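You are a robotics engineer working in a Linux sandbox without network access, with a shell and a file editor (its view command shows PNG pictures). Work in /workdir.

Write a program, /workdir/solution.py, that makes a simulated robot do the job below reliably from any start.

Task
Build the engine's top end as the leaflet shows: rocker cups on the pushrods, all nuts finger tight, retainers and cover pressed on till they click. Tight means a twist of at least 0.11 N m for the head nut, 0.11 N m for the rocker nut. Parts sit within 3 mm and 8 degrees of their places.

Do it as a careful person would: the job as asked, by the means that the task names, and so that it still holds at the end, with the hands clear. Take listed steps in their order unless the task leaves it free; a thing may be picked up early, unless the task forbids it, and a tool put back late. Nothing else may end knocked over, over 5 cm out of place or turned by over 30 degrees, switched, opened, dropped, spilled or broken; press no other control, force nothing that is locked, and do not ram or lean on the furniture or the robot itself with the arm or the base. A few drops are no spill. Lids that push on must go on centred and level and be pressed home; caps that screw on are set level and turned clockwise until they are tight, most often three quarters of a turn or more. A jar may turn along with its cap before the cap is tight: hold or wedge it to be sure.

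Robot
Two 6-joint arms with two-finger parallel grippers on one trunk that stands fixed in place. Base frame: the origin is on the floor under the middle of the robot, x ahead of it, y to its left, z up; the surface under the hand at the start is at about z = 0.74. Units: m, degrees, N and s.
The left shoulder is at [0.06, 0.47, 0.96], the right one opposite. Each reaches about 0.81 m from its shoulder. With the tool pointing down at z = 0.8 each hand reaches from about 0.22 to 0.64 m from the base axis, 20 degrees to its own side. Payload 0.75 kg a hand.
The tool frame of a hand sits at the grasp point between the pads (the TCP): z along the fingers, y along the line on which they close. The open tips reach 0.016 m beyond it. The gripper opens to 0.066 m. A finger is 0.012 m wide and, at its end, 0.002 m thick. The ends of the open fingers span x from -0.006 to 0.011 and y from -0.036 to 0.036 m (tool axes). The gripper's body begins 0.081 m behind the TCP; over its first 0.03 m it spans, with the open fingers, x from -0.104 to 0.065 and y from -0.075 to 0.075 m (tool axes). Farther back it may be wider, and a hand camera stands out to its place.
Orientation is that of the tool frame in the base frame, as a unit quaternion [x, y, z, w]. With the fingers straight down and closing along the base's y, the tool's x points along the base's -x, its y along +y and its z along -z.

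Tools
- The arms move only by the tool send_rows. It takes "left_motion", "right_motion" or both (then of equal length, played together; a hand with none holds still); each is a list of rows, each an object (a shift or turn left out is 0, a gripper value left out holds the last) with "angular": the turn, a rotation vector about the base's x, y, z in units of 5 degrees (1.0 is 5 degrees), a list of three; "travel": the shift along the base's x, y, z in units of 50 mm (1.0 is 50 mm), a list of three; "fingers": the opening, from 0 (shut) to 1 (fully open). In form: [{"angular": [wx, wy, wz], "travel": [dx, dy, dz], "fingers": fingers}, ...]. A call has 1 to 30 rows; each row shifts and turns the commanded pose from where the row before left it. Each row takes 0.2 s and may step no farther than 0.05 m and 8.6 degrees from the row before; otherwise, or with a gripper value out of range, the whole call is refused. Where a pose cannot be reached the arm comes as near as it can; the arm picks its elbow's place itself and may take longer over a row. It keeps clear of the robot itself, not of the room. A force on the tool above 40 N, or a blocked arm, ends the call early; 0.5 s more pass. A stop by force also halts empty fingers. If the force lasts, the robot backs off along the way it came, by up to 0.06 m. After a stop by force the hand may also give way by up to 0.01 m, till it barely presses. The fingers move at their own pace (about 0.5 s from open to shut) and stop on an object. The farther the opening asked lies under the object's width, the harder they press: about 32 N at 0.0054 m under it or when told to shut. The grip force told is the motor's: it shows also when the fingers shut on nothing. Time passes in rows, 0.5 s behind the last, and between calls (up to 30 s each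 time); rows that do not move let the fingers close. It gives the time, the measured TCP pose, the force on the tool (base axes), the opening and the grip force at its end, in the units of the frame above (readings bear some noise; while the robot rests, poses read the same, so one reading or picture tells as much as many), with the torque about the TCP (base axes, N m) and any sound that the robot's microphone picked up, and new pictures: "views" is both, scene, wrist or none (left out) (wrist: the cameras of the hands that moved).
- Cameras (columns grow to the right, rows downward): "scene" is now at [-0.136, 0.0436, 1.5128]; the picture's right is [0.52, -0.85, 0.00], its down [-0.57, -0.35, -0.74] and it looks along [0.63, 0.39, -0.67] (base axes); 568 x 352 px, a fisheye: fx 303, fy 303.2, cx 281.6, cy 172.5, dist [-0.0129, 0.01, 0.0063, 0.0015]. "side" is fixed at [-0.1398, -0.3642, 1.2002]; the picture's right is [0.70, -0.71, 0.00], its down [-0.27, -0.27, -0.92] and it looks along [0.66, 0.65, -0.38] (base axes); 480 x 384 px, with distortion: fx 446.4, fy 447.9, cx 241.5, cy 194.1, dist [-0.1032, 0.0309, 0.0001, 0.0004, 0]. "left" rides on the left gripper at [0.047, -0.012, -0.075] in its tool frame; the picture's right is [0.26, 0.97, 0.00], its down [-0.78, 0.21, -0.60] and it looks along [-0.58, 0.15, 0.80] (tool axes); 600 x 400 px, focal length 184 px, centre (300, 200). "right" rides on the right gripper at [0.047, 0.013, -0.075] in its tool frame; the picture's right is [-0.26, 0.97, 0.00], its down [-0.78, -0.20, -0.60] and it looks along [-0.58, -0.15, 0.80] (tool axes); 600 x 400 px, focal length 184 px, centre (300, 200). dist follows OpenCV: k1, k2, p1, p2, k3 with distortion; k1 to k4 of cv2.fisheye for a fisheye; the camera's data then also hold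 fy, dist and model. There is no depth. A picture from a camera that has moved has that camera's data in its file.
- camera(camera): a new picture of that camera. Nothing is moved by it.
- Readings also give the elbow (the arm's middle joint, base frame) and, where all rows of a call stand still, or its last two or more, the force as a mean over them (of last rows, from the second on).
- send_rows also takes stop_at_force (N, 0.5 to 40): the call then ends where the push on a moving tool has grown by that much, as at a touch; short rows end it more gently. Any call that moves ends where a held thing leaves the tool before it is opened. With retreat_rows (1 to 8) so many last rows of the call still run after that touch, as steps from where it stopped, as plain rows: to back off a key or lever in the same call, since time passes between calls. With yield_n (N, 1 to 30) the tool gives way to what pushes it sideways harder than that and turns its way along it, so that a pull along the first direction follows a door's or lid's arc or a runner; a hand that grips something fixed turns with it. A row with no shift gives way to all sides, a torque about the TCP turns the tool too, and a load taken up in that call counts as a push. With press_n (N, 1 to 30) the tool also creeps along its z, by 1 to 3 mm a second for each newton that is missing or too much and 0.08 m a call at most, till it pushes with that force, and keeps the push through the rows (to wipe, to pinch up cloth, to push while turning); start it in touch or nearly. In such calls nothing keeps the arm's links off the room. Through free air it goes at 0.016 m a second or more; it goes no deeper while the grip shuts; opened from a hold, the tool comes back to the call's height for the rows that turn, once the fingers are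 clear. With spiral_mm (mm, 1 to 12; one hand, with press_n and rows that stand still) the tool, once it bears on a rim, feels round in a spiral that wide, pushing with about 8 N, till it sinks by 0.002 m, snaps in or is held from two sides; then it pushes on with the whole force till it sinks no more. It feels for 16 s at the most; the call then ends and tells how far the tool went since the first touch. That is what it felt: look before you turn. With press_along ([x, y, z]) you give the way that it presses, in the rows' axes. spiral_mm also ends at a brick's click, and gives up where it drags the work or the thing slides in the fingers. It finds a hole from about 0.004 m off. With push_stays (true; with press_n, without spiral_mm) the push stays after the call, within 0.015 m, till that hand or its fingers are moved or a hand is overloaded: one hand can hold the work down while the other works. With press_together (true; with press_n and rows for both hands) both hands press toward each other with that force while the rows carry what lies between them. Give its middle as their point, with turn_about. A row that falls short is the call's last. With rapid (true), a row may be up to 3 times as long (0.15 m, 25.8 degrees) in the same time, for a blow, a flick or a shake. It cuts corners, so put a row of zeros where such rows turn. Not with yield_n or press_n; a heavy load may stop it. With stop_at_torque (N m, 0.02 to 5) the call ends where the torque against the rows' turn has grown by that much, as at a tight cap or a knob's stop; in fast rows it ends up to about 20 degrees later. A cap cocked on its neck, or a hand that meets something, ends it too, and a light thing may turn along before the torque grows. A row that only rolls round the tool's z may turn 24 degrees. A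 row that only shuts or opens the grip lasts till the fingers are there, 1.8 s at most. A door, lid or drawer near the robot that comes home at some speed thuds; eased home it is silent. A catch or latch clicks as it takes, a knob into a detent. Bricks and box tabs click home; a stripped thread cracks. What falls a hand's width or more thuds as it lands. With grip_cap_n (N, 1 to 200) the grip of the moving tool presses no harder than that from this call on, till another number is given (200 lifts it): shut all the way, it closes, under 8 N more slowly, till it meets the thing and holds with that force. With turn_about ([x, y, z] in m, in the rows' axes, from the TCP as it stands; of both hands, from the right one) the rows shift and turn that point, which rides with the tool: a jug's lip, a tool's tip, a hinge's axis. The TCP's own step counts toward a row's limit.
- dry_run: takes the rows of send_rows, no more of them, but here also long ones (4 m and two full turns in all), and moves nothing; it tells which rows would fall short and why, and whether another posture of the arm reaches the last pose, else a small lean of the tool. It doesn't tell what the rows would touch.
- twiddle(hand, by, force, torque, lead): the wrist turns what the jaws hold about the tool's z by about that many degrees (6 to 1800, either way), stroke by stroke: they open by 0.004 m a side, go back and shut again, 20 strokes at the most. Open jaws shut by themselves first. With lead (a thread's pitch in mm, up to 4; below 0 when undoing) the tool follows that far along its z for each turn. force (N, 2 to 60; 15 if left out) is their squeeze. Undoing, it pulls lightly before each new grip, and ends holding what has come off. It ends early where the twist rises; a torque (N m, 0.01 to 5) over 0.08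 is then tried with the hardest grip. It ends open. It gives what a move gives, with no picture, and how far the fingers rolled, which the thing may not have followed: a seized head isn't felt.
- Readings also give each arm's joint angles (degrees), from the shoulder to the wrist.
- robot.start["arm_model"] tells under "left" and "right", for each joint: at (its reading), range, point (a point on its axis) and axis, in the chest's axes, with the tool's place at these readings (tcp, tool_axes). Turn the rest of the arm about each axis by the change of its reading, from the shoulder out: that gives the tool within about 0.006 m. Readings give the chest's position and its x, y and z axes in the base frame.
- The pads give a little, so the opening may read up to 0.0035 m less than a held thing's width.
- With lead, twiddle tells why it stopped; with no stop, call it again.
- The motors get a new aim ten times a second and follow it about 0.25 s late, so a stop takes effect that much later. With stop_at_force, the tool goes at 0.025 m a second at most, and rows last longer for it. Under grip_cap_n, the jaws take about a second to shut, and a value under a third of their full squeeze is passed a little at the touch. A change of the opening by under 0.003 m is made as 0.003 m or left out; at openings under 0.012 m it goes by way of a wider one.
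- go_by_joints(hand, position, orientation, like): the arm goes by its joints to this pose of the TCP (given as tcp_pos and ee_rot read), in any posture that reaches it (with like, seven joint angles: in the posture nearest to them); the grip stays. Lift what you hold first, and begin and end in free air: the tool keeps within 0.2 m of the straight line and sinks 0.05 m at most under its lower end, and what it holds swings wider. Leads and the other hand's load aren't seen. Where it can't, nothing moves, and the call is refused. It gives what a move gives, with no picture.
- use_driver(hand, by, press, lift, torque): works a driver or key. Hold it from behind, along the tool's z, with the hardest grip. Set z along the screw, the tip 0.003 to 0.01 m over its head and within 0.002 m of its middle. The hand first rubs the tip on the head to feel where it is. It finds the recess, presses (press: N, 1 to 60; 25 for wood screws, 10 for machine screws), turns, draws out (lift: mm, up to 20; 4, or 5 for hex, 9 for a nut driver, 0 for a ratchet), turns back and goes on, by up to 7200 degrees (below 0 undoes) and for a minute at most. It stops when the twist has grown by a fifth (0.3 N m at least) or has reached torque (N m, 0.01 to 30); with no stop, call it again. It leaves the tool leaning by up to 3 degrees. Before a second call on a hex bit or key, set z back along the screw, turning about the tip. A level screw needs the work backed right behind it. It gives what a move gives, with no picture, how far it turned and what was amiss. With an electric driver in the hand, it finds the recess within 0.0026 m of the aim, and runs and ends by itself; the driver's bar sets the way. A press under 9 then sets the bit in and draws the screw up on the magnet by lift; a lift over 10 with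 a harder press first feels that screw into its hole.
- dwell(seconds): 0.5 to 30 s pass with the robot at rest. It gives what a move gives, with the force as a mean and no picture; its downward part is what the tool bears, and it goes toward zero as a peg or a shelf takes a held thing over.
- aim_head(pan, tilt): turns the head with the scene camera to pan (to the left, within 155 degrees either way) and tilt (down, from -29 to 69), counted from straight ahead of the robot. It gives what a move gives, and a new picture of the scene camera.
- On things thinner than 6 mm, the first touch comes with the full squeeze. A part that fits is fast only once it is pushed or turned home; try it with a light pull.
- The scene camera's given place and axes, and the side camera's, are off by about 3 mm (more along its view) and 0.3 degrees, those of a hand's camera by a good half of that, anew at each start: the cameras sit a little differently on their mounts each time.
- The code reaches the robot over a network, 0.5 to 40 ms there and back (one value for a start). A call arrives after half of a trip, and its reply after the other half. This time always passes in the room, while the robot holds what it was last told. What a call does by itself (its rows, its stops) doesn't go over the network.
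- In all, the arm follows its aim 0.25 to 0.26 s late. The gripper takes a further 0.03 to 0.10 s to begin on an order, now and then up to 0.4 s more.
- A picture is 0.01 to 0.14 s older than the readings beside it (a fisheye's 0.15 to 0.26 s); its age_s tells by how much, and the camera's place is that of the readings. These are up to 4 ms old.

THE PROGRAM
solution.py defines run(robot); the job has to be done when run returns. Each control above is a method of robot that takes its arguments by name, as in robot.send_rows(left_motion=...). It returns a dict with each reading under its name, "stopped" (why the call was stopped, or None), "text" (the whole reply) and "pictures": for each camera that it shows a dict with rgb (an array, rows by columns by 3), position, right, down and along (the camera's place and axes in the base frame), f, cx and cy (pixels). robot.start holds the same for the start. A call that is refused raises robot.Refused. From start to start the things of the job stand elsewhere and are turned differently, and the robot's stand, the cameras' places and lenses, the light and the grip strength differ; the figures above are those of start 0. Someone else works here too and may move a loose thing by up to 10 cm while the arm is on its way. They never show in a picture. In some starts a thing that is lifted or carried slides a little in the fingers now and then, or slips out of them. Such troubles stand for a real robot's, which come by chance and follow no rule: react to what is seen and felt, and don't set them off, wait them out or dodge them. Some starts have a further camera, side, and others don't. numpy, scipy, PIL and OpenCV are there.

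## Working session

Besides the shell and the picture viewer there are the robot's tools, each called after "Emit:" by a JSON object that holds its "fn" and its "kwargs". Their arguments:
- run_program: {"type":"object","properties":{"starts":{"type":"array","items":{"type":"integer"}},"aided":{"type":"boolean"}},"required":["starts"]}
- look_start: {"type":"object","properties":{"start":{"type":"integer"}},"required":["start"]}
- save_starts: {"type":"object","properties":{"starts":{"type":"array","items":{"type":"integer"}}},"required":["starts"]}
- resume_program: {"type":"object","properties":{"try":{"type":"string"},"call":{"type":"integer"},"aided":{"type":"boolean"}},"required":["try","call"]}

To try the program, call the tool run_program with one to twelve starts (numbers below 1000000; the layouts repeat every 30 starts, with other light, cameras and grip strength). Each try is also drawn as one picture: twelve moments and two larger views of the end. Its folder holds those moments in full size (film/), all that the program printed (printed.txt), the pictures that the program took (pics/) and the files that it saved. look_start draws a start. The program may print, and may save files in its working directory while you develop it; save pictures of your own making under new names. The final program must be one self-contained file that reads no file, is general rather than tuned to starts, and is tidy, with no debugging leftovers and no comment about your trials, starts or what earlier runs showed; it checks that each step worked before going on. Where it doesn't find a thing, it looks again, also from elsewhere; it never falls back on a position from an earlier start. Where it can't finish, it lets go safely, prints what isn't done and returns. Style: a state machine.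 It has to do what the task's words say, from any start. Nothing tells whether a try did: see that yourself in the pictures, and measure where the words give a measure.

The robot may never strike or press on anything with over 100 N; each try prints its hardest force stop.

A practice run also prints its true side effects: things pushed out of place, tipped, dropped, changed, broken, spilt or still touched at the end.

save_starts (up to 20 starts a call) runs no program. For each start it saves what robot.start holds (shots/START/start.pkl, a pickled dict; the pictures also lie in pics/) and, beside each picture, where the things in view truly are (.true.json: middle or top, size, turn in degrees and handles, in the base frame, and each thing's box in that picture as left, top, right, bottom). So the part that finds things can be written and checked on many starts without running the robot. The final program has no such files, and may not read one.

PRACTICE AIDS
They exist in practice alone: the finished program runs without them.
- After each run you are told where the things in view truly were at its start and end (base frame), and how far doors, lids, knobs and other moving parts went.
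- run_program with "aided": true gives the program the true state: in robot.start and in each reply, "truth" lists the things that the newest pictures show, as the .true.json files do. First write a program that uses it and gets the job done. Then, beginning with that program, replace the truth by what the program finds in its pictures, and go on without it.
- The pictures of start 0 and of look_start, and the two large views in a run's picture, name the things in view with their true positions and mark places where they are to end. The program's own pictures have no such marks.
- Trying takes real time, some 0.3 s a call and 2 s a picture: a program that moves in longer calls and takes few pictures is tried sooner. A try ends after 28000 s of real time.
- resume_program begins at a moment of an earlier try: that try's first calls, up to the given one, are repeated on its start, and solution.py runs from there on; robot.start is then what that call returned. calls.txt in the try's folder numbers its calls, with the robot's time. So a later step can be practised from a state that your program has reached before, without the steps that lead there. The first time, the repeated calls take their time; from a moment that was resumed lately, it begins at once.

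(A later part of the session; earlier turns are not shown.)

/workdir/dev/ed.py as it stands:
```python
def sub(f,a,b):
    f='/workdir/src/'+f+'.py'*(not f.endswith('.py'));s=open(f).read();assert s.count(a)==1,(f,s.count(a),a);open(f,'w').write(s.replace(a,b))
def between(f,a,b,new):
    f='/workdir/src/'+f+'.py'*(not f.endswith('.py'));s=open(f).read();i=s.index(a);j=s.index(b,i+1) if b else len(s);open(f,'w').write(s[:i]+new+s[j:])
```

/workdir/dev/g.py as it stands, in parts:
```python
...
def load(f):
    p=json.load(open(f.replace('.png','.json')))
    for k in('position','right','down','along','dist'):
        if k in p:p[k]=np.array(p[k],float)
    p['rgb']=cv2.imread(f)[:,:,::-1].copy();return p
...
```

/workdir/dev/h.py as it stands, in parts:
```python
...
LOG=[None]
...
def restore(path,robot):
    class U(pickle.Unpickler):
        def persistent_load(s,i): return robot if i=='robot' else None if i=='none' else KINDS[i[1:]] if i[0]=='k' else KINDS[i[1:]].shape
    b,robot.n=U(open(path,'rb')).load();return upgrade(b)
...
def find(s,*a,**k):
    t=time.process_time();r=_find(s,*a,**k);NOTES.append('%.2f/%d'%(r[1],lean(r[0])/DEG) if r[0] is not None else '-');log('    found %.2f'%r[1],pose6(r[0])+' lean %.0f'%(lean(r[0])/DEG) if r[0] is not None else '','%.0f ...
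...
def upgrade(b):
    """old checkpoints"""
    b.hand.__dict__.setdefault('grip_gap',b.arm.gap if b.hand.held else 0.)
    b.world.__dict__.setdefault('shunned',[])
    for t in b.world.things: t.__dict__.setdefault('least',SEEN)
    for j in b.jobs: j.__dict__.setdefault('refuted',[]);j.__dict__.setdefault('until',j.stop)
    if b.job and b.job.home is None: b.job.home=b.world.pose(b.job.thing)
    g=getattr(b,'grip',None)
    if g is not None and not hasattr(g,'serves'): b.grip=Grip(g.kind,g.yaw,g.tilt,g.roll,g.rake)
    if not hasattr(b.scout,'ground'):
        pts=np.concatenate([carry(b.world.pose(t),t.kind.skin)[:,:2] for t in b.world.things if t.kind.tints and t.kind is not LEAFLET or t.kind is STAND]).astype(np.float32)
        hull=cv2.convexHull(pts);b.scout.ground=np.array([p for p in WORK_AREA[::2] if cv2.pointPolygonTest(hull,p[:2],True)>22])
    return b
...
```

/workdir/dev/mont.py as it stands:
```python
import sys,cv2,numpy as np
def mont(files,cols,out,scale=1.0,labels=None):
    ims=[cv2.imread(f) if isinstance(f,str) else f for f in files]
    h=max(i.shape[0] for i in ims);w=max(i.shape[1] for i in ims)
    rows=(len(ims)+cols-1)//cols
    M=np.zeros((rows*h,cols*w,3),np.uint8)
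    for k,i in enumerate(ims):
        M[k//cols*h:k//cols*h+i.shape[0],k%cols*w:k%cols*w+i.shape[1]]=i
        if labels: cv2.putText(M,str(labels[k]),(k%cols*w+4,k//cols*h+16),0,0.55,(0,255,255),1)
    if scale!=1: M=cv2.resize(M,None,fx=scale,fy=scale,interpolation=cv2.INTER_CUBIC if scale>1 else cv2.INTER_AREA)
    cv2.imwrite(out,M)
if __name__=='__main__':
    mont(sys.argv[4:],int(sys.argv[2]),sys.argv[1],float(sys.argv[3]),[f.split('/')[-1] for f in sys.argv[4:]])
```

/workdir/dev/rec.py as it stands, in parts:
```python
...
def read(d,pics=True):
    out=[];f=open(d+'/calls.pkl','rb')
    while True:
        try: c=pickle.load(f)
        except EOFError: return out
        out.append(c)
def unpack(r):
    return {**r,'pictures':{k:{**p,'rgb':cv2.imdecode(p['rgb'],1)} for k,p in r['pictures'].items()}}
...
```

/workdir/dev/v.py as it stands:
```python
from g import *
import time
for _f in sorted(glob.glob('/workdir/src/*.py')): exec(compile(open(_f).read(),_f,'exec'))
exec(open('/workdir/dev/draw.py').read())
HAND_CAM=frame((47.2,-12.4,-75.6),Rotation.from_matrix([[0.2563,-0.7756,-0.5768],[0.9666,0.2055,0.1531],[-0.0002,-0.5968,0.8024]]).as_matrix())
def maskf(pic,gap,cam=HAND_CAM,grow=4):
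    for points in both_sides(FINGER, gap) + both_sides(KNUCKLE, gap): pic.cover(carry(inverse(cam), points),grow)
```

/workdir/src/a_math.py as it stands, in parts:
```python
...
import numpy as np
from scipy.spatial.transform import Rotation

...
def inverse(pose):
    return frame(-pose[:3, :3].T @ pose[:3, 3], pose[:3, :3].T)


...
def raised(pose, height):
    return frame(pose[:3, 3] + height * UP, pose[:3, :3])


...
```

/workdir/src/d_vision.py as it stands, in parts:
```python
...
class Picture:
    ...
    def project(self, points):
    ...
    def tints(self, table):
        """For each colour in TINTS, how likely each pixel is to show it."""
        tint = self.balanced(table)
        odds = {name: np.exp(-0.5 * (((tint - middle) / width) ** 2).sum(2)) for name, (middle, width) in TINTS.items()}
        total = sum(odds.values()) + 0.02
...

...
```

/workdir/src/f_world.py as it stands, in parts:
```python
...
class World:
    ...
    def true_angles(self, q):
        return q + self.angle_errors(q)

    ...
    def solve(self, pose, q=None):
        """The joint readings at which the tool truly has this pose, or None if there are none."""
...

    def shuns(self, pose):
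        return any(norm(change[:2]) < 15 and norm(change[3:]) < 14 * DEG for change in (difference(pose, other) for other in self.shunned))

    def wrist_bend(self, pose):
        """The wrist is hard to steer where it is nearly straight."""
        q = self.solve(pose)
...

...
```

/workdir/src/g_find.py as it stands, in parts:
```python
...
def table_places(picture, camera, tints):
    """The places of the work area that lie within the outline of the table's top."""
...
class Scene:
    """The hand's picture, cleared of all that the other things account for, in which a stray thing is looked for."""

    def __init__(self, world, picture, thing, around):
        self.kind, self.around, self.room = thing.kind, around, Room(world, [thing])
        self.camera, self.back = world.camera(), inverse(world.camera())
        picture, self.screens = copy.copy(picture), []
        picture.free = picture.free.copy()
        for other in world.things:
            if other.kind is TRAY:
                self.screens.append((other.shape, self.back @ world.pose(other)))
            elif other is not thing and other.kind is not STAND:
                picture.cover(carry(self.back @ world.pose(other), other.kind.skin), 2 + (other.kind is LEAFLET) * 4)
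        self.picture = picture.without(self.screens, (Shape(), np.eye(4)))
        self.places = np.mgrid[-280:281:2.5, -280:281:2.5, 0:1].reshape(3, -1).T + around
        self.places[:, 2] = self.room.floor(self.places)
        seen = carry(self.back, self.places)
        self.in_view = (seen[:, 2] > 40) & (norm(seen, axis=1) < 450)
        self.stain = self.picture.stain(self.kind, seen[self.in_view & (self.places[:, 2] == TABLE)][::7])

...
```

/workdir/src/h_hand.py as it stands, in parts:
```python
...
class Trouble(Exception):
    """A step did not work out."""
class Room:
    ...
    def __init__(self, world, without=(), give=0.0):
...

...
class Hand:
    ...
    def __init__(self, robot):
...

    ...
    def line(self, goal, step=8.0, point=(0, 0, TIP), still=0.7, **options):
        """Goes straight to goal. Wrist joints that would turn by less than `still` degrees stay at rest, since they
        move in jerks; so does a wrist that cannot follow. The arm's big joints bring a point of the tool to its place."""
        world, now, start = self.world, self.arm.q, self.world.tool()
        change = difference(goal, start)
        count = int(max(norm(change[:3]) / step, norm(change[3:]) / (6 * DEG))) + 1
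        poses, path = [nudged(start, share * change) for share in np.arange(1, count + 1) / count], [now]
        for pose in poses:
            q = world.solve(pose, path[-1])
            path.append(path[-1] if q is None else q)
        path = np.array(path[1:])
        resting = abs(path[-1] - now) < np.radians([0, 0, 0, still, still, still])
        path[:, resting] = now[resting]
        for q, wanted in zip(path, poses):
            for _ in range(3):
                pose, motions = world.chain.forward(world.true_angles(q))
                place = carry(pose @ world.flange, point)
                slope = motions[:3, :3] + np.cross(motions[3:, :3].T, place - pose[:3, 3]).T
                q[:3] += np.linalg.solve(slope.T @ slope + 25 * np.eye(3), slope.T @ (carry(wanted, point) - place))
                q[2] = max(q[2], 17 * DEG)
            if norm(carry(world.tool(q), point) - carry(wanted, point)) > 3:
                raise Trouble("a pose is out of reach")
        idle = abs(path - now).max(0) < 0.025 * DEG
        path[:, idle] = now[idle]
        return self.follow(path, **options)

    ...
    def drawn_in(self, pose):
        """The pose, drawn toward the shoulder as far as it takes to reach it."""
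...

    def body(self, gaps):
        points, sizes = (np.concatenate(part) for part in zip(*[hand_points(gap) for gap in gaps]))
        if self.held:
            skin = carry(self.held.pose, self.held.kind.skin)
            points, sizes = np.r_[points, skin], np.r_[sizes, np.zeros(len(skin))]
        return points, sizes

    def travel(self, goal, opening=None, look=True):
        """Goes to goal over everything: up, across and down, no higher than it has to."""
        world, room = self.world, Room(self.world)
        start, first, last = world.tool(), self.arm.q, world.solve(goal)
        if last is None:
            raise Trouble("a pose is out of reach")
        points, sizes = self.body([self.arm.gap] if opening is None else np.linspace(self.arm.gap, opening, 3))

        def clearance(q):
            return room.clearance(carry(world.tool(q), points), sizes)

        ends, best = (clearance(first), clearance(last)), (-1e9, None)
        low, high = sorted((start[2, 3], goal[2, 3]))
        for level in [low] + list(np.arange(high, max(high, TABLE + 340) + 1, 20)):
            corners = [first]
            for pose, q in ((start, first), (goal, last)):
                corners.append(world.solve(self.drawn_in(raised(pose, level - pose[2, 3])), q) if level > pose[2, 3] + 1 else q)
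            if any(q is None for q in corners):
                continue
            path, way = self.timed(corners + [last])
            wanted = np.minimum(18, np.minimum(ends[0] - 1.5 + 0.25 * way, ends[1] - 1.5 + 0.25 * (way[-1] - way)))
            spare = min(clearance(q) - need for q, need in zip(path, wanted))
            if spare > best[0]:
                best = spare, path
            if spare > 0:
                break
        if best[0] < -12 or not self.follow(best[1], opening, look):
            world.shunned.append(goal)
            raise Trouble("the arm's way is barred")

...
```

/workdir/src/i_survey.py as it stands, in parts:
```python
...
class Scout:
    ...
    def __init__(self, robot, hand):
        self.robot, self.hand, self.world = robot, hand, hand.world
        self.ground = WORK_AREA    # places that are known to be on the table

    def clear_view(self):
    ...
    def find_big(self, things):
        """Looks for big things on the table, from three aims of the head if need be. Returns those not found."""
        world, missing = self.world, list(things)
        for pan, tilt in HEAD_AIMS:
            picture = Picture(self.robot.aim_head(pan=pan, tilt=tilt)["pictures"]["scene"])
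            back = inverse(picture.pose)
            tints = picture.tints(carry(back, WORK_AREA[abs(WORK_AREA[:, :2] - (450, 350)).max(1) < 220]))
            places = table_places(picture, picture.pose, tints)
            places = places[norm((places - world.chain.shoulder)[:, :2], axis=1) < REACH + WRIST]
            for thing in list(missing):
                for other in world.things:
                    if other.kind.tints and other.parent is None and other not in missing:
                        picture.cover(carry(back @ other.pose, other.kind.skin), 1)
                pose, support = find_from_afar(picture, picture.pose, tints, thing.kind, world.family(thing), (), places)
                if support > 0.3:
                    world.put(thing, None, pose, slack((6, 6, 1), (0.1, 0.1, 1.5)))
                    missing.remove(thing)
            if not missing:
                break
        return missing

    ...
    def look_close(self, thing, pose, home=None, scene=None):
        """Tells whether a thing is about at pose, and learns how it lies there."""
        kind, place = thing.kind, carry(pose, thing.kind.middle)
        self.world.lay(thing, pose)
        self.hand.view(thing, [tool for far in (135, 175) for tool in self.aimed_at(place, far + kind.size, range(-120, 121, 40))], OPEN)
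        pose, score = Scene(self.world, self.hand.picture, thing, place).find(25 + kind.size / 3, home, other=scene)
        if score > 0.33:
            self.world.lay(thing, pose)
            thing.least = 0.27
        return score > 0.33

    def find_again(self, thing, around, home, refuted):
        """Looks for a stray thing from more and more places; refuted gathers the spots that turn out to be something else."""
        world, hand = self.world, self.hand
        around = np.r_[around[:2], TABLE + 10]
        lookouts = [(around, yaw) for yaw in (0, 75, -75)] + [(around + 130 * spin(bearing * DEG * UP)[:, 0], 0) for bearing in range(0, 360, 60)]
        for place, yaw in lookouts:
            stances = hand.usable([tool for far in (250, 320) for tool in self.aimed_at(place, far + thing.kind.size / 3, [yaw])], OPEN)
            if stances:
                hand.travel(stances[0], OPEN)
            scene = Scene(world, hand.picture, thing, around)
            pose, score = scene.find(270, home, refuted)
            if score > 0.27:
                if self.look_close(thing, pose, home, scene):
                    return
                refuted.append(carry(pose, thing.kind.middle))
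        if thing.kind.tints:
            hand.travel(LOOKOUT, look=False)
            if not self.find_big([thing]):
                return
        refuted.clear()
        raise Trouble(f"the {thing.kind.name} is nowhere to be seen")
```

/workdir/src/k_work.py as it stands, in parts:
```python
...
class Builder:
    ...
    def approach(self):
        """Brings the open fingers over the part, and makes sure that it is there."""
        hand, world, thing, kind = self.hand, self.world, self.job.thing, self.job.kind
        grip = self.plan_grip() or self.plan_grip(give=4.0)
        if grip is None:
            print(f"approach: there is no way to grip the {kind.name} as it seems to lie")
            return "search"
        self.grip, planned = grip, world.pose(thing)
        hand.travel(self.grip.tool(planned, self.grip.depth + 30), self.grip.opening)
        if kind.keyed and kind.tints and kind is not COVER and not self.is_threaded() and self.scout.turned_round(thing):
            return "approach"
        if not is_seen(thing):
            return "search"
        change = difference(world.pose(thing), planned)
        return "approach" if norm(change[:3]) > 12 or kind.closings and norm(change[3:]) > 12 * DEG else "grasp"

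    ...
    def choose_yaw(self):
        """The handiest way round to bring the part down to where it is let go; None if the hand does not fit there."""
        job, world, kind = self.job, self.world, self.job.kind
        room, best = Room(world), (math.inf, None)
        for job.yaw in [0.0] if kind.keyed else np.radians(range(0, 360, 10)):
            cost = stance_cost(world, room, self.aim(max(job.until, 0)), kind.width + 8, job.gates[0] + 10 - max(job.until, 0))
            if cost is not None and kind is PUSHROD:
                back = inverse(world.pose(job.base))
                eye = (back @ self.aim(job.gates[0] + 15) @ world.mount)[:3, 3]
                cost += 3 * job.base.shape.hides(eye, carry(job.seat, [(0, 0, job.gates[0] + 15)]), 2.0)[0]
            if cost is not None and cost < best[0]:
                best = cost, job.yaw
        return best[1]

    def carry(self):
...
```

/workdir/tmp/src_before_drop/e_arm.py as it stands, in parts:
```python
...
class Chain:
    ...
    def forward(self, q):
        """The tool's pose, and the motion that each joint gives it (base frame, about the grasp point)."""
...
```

```bash
cd /workdir/dev; cat > nog.py <<'E'
import pickle,glob,cv2,numpy as np,re,sys
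from mont import mont
ims=[];N=[]
for a in sys.argv[1:]:
    s,n=a.split(':');d='/workdir/runs/'+s;n=int(n)
    k=max(h for h in (int(f[-8:-4]) for f in glob.glob(d+'/ov_*.pkl')) if h<=n)
    uv,names,png=pickle.load(open(d+'/ov_%04d.pkl'%k,'rb'));im=cv2.imdecode(png,1)
    im=cv2.resize((255*(im/255.)**.8).astype(np.uint8)[20:260,150:450],None,fx=1.4,fy=1.4)
    for U in uv:
        if len(U)<130:
            for u in U[::2]: cv2.circle(im,tuple((((np.clip(u,-999,999)-(150,20)+.5)*1.4-.5)*8).astype(int)),5,(0,0,255),-1,cv2.LINE_AA,3)
    ims.append(cv2.rotate(im,cv2.ROTATE_180));N.append('%s:%d'%(s[-3:],k))
mont(ims,3,'/workdir/tmp/m.png',1,N)
E
cd ..; grep -m3 -B6 "no way" runs/045_start1/log.txt | grep -E "found|travel" | cut -c1-110 | head -4; for s in 1 3; do awk '/^== /{n=$2} /no way/&&n>200{print n}' runs/045_start$s/log.txt | head -3 | xargs; done; grep -E "DROP" runs/045_start[13]/log.txt | cut -c1-250
```

```text
  25 t67 travel err [ 2.3 -1.4  2.8] [-0.2 -0.2  0.2] F[ 5 -5  0] gap 65.6/0N tray:0.72 dowel:0.45  
    found 0.67 [747.6  -0.  744.8] [ 20.1 116.7 116.7] lean 90 0s
    found 0.73 [746.6   0.3 744.9] [ 20.1 116.6 116.6] lean 90 0s
  26 t70 travel err [-1.6  0.3 -2.5] [ 0.7  0.2 -0.4] F[ 0 -1  1] gap 65.6/0N tray:0.69 dowel:0.49  
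303 306 309
300 303 305
runs/045_start1/log.txt:!! DROP dowel at 21 t 61.2 [563.1  73.2 856.6] [   0.1   -0.3 -116.1] home [572.4  64.3 750.9] [  -0.    -0.  -116.2] [([0.747, 0.016, 0.745], [0.01, 0.01, 0.02], 161.0), ([0.554, 0.022, 0.76], [0.01, 0.01, 0.02], -116.0)]
runs/045_start1/log.txt:!! DROP dowel at 46 t 111.2 [535.4 145.3 826.4] [  1.2   0.8 -91.3] home [552.7  17.6 752.1] [   0.1   -0.2 -116.4] [([0.555, 0.085, 0.76], [0.01, 0.01, 0.02], -103.0)]
runs/045_start1/log.txt:!! DROP retainer at 151 t 371.9 [466.8 114.5 781.2] [   0.2    0.  -116.6] home [467.6 114.6 751.6] [   0.1   -0.2 -116.5] [([0.469, 0.119, 0.754], [0.02, 0.019, 0.008], -111.0), ([0.446, 0.075, 0.754], [0.02, 0.019, 0.008], -
runs/045_start1/log.txt:!! DROP pushrod at 201 t 472.3 [501.4 -19.5 901.4] [   0.2   -0.1 -117.1] home [521.3 -44.8 752.5] [   0.3   -0.3 -116.4] [([0.454, 0.016, 0.753], [0.006, 0.006, 0.109], -125.0), ([0.499, -0.09, 0.805], [0.006, 0.006, 0.109], 
runs/045_start1/log.txt:!! DROP pushrod at 214 t 506.3 [ 386.2   77.1 1002.2] [82.3 41.5 43.1] home [521.3 -44.8 752.5] [   0.3   -0.3 -116.4] [([0.396, 0.044, 0.753], [0.006, 0.006, 0.109], -106.0), ([0.499, -0.091, 0.805], [0.006, 0.006, 0.109], -1
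runs/045_start1/log.txt:!! DROP pushrod at 298 t 697.2 [474.4 -62.6 903.6] [   1.    -0.9 -117.1] home [495.7 -93.5 752.5] [   0.4   -0.6 -116.6] [([0.469, 0.503, 0.743], [0.006, 0.006, 0.109], -89.0), ([0.446, -0.011, 0.753], [0.006, 0.006, 0.109], 
runs/045_start3/log.txt:!! DROP dowel at 20 t 59.7 [524.6 185.5 882.3] [ -0.2   1.5 -82. ] home [544.  151.3 751.5] [  0.1  -0.  -83. ] [([0.51, 0.169, 0.755], [0.01, 0.01, 0.02], -92.0), ([0.552, 0.103, 0.76], [0.01, 0.01, 0.02], -83.0)]
runs/045_start3/log.txt:!! DROP dowel at 74 t 201.5 [503.3 266.7 838.4] [ -0.2  -0.2 -62.1] home [549.3 102.8 750.7] [  0.1  -0.1 -82.8] [([0.495, 0.394, 0.824], [0.01, 0.01, 0.02], -38.0), ([0.464, 0.195, 0.745], [0.01, 0.01, 0.02], -151.0)]
runs/045_start3/log.txt:!! DROP pushrod at 255 t 651.6 [538.   48.9 848.8] [ -0.6   3.8 -82.9] home [556.5  32.  751.7] [ -0.   -0.3 -83.1] [([0.561, 0.035, 0.805], [0.006, 0.006, 0.109], -89.0), ([0.568, -0.02, 0.805], [0.006, 0.006, 0.109], -83.0)]
runs/045_start3/log.txt:!! DROP pushrod at 295 t 735.8 [540.7   1.4 898.5] [  0.    0.3 -82. ] home [562.4 -22.4 752. ] [ -0.   -0.4 -83.1] [([0.531, 0.362, 0.841], [0.006, 0.006, 0.109], -57.0), ([0.474, 0.097, 0.753], [0.006, 0.006, 0.109], 21.0)]
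```

```bash
cd /workdir/dev; python3 nog.py 045_start1:301 045_start1:303 045_start1:306 045_start3:299 045_start3:300 045_start3:305
```

```text
(no output)
```

View /workdir/tmp/m.png

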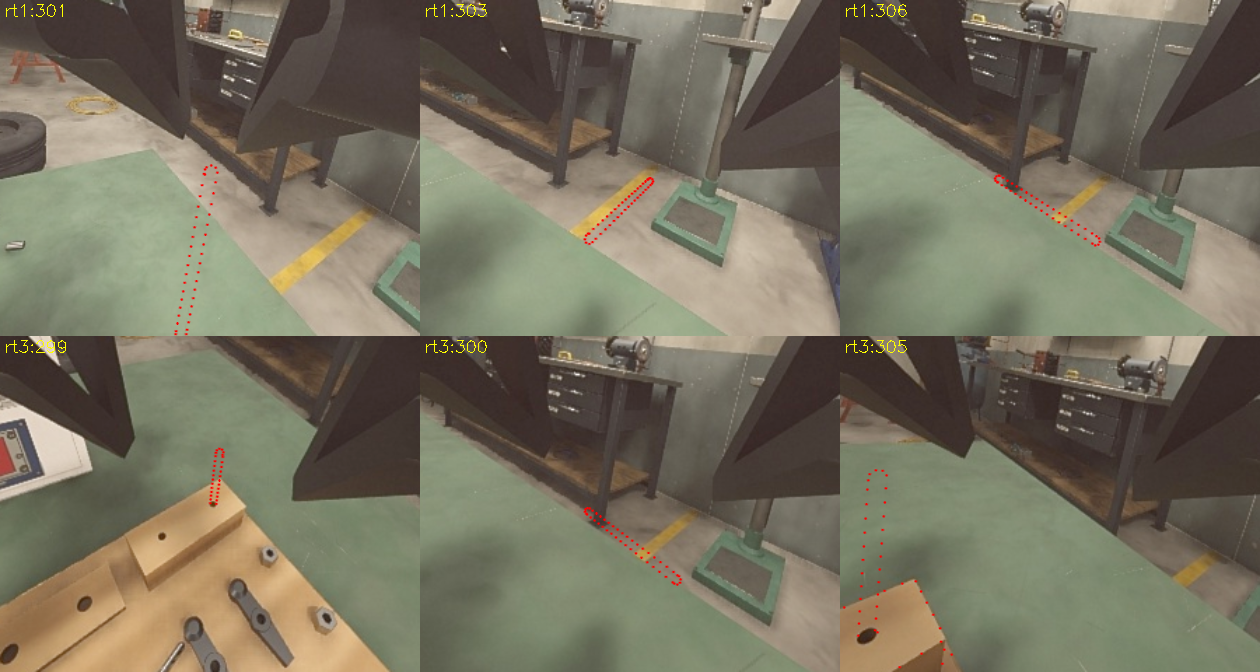

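```bash
cd /workdir; cat > /tmp/e.py <<'E'
from ed import *
sub('f_world','''    def shuns(self, pose):''','''    def brought(self, q, point, place):
        """The joint readings at which a point of the tool is at a place, with the wrist's joints as they are in q."""
        q = q.copy()
        for _ in range(6):
            pose, motions = self.chain.forward(self.true_angles(q))
            reached = carry(pose @ self.flange, point)
            if norm(place - reached) < 0.02:
                break
            slope = motions[:3, :3] + np.cross(motions[3:, :3].T, reached - pose[:3, 3]).T
            q[:3] += np.clip(np.linalg.solve(slope.T @ slope + 25 * np.eye(3), slope.T @ (place - reached)), -0.2, 0.2)
            q[2] = max(q[2], 17 * DEG)
        return q if norm(place - reached) < 3 else None

    def shuns(self, pose):''')
between('h_hand','''        for q, wanted in zip(path, poses):''','''        idle = abs''','''        path = [world.brought(q, point, carry(pose, point)) for q, pose in zip(path, poses)]
        if any(q is None for q in path):
            raise Trouble("a pose is out of reach")
        path = np.array(path)
''')
sub('h_hand','''                corners.append(world.solve(self.drawn_in(raised(pose, level - pose[2, 3])), q) if level > pose[2, 3] + 1 else q)
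''','''                corners.append(self.risen(pose, q, level - pose[2, 3]))
''')
sub('h_hand','''    def body(self, gaps):''','''    def risen(self, pose, q, height):
        """The joint readings that far over a pose; where the wrist cannot follow, it stays as it is."""
        if height < 1:
            return q
        pose = self.drawn_in(raised(pose, height))
        above = self.world.solve(pose, q)
        return above if above is not None and abs(above - q).max() < 70 * DEG else self.world.brought(q, (0, 0, 0), pose[:3, 3])

    def body(self, gaps):''')
sub('k_work','''kind.width + 8, job.gates[0] + 10 - max(job.until, 0))
            if cost is not None and kind is PUSHROD:
''','''kind.width + 8, job.gates[0] + 10 - max(job.until, 0))
            bends = [world.wrist_bend(self.aim(height)) for height in (job.until, job.gates[0] + 22)]
            if cost is not None and not kind.keyed:
                cost += max(0.0, 25 - min(bends) / DEG)
            if cost is not None and kind is PUSHROD:
''')
sub('k_work','''        if grip is None:
            print(f"approach: there is no way to grip the {kind.name} as it seems to lie")
''','''        if grip is None:
            print(f"approach: there is no way to grip the {kind.name} as it seems to lie")
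            self.job.refuted.append(carry(world.pose(thing), kind.middle))
''')
sub('i_survey','''        self.ground = WORK_AREA    # places that are known to be on the table
''','''        self.table = WORK_AREA     # the places on the table that the arm reaches
        self.ground = WORK_AREA    # those amid the kit
''')
sub('i_survey','''            for thing in list(missing):
''','''            self.table = places if self.table is WORK_AREA else np.unique(np.r_[self.table, places], axis=0)
            for thing in list(missing):
''')
sub('i_survey','''        pose, score = Scene(self.world, self.hand.picture, thing, place).find(25 + kind.size / 3, home, other=scene)
        if score > 0.33:
            self.world.lay(thing, pose)
            thing.least = 0.27
        return score > 0.33''','''        pose, score = Scene(self.world, self.hand.picture, thing, place, self.table).find(25 + kind.size / 3, home, other=scene)
        if score < (0.33 if kind.size < 50 else 0.44):
            return False
        self.world.lay(thing, pose)
        thing.least = 0.27
        return True''')
sub('i_survey','Scene(world, hand.picture, thing, around)','Scene(world, hand.picture, thing, around, self.table)')
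sub('g_find','def __init__(self, world, picture, thing, around):','def __init__(self, world, picture, thing, around, table):')
sub('g_find','''        self.in_view = (seen[:, 2] > 40) & (norm(seen, axis=1) < 450)
''','''        on_table = cKDTree(table[:, :2]).query(self.places[:, :2], distance_upper_bound=7)[0] < 7
        self.in_view = (seen[:, 2] > 40) & (norm(seen, axis=1) < 450) & on_table
''')
sub('a_math','from scipy.spatial.transform','from scipy.spatial import cKDTree\nfrom scipy.spatial.transform')
E
cd dev; PYTHONPATH=. python3 /tmp/e.py; python3 - <<'E'
s=open('h.py').read()
s=s.replace("    b.world.__dict__.setdefault('shunned',[])\n","    b.world.__dict__.setdefault('shunned',[]);b.scout.__dict__.setdefault('table',WORK_AREA[(WORK_AREA[:,1]>-130)&(WORK_AREA[:,0]>200)])\n")
open('h.py','w').write(s)
E
cat > t19.py <<'E'
from h import *
import h
h.LOG[0]=open('/dev/null','w')
class R: Refused=Exception
for a in sys.argv[1:]:
    d,n=a.split(':');b=restore(sorted(glob.glob('/workdir/runs/%s/ck_%04d*'%(d,int(n))))[0],R());w=b.world;job=b.job
    b.hand.follow=lambda path,*a,**k:print('   path',len(path),(path[-1]/DEG).round(0)) or True
    try: print(a,b.carry(),job.until,job.yaw/DEG,(w.solve(b.aim(job.until))/DEG).round(0))
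    except Trouble as e: print(a,e)
E
python3 t19.py 045_start4:265 045_start4:286 045_start2:423 045_start2:438
python3 - <<'E'
from h import *
import h
ims=[]
for s in (0,1,3,7,12,20):
    st=pickle.load(open(f'../shots/{s}/start.pkl','rb'));
for r in ('045_start1','045_start3'):
    c=read('/workdir/runs/'+r);p=[x for x in c if x[0]=='aim_head'][0];pic=Picture(unpack(p[2])['pictures']['scene']);back=inverse(pic.pose)
    t=pic.tints(carry(back, WORK_AREA[abs(WORK_AREA[:, :2] - (450, 350)).max(1) < 220]));pl=table_places(pic,pic.pose,t);pl=pl[norm(pl[:,:2]-(60,470),axis=1)<796];im=pic.rgb[:,:,::-1].copy()
    for u in pic.project(carry(back,pl[::3])): cv2.circle(im,tuple(u.astype(int)),0,(0,0,255),-1)
    ims.append(im)
cv2.imwrite('/workdir/tmp/m.png',np.hstack(ims))
E
```

```text
   path 50 [  -4.   42.   61.   45.  115. -129.]
045_start4:265 insert 45.2 230.0 [  -4.   45.   65.   43.  110. -133.]
   path 34 [  -4.   43.   60.   45.  116. -128.]
045_start4:286 insert 45.2 50.0 [  -4.   46.   63.   43.  111. -133.]
   path 39 [ 36.  47.  53. -41. 119. 125.]
045_start2:423 insert 45.2 280.0 [ 36.  50.  57. -38. 113. 130.]
   path 37 [ 40.  35.  74. -46. 100. 121.]
045_start2:438 insert 45.2 260.0 [ 40.  39.  77. -45.  95. 126.]
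```

View /workdir/tmp/m.png

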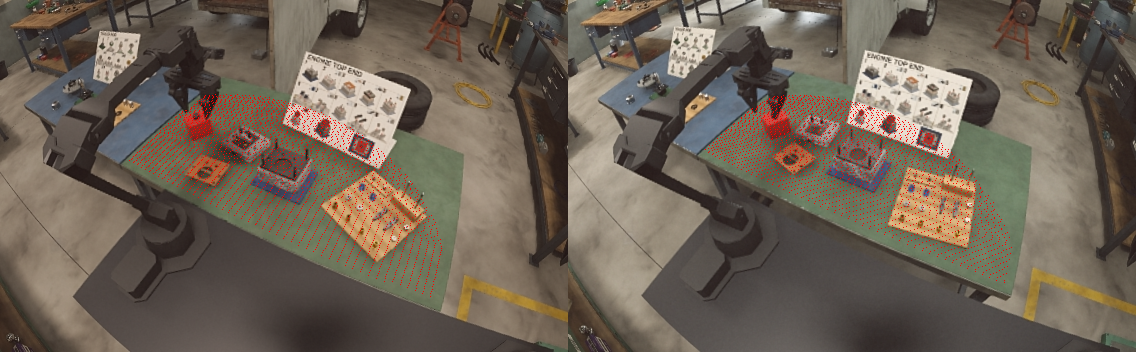

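```bash
cd /workdir; ls; wc -l src/*; cat solution.py; cat dev/stub.sh; cat dev/x20.py
```

```text
dev
pics
runs
shots
solution.py
src
start0
tmp
   105 src/a_math.py
   147 src/b_shape.py
   241 src/c_parts.py
   228 src/d_vision.py
   200 src/e_arm.py
   269 src/f_world.py
   121 src/g_find.py
   186 src/h_hand.py
   137 src/i_survey.py
   152 src/j_plan.py
   558 src/k_work.py
  2344 total
import sys
sys.path.insert(0,'/workdir/dev')
from x20 import run
printf "import sys\nsys.path.insert(0,'/workdir/dev')\nfrom ${1:-h} import run\n" > /workdir/solution.py
import x19
from h import *
def run(robot): x19.run(robot,(DOWEL,PUSHROD),(HEAD_NUT,ROCKER,ROCKER_NUT,COVER))
```

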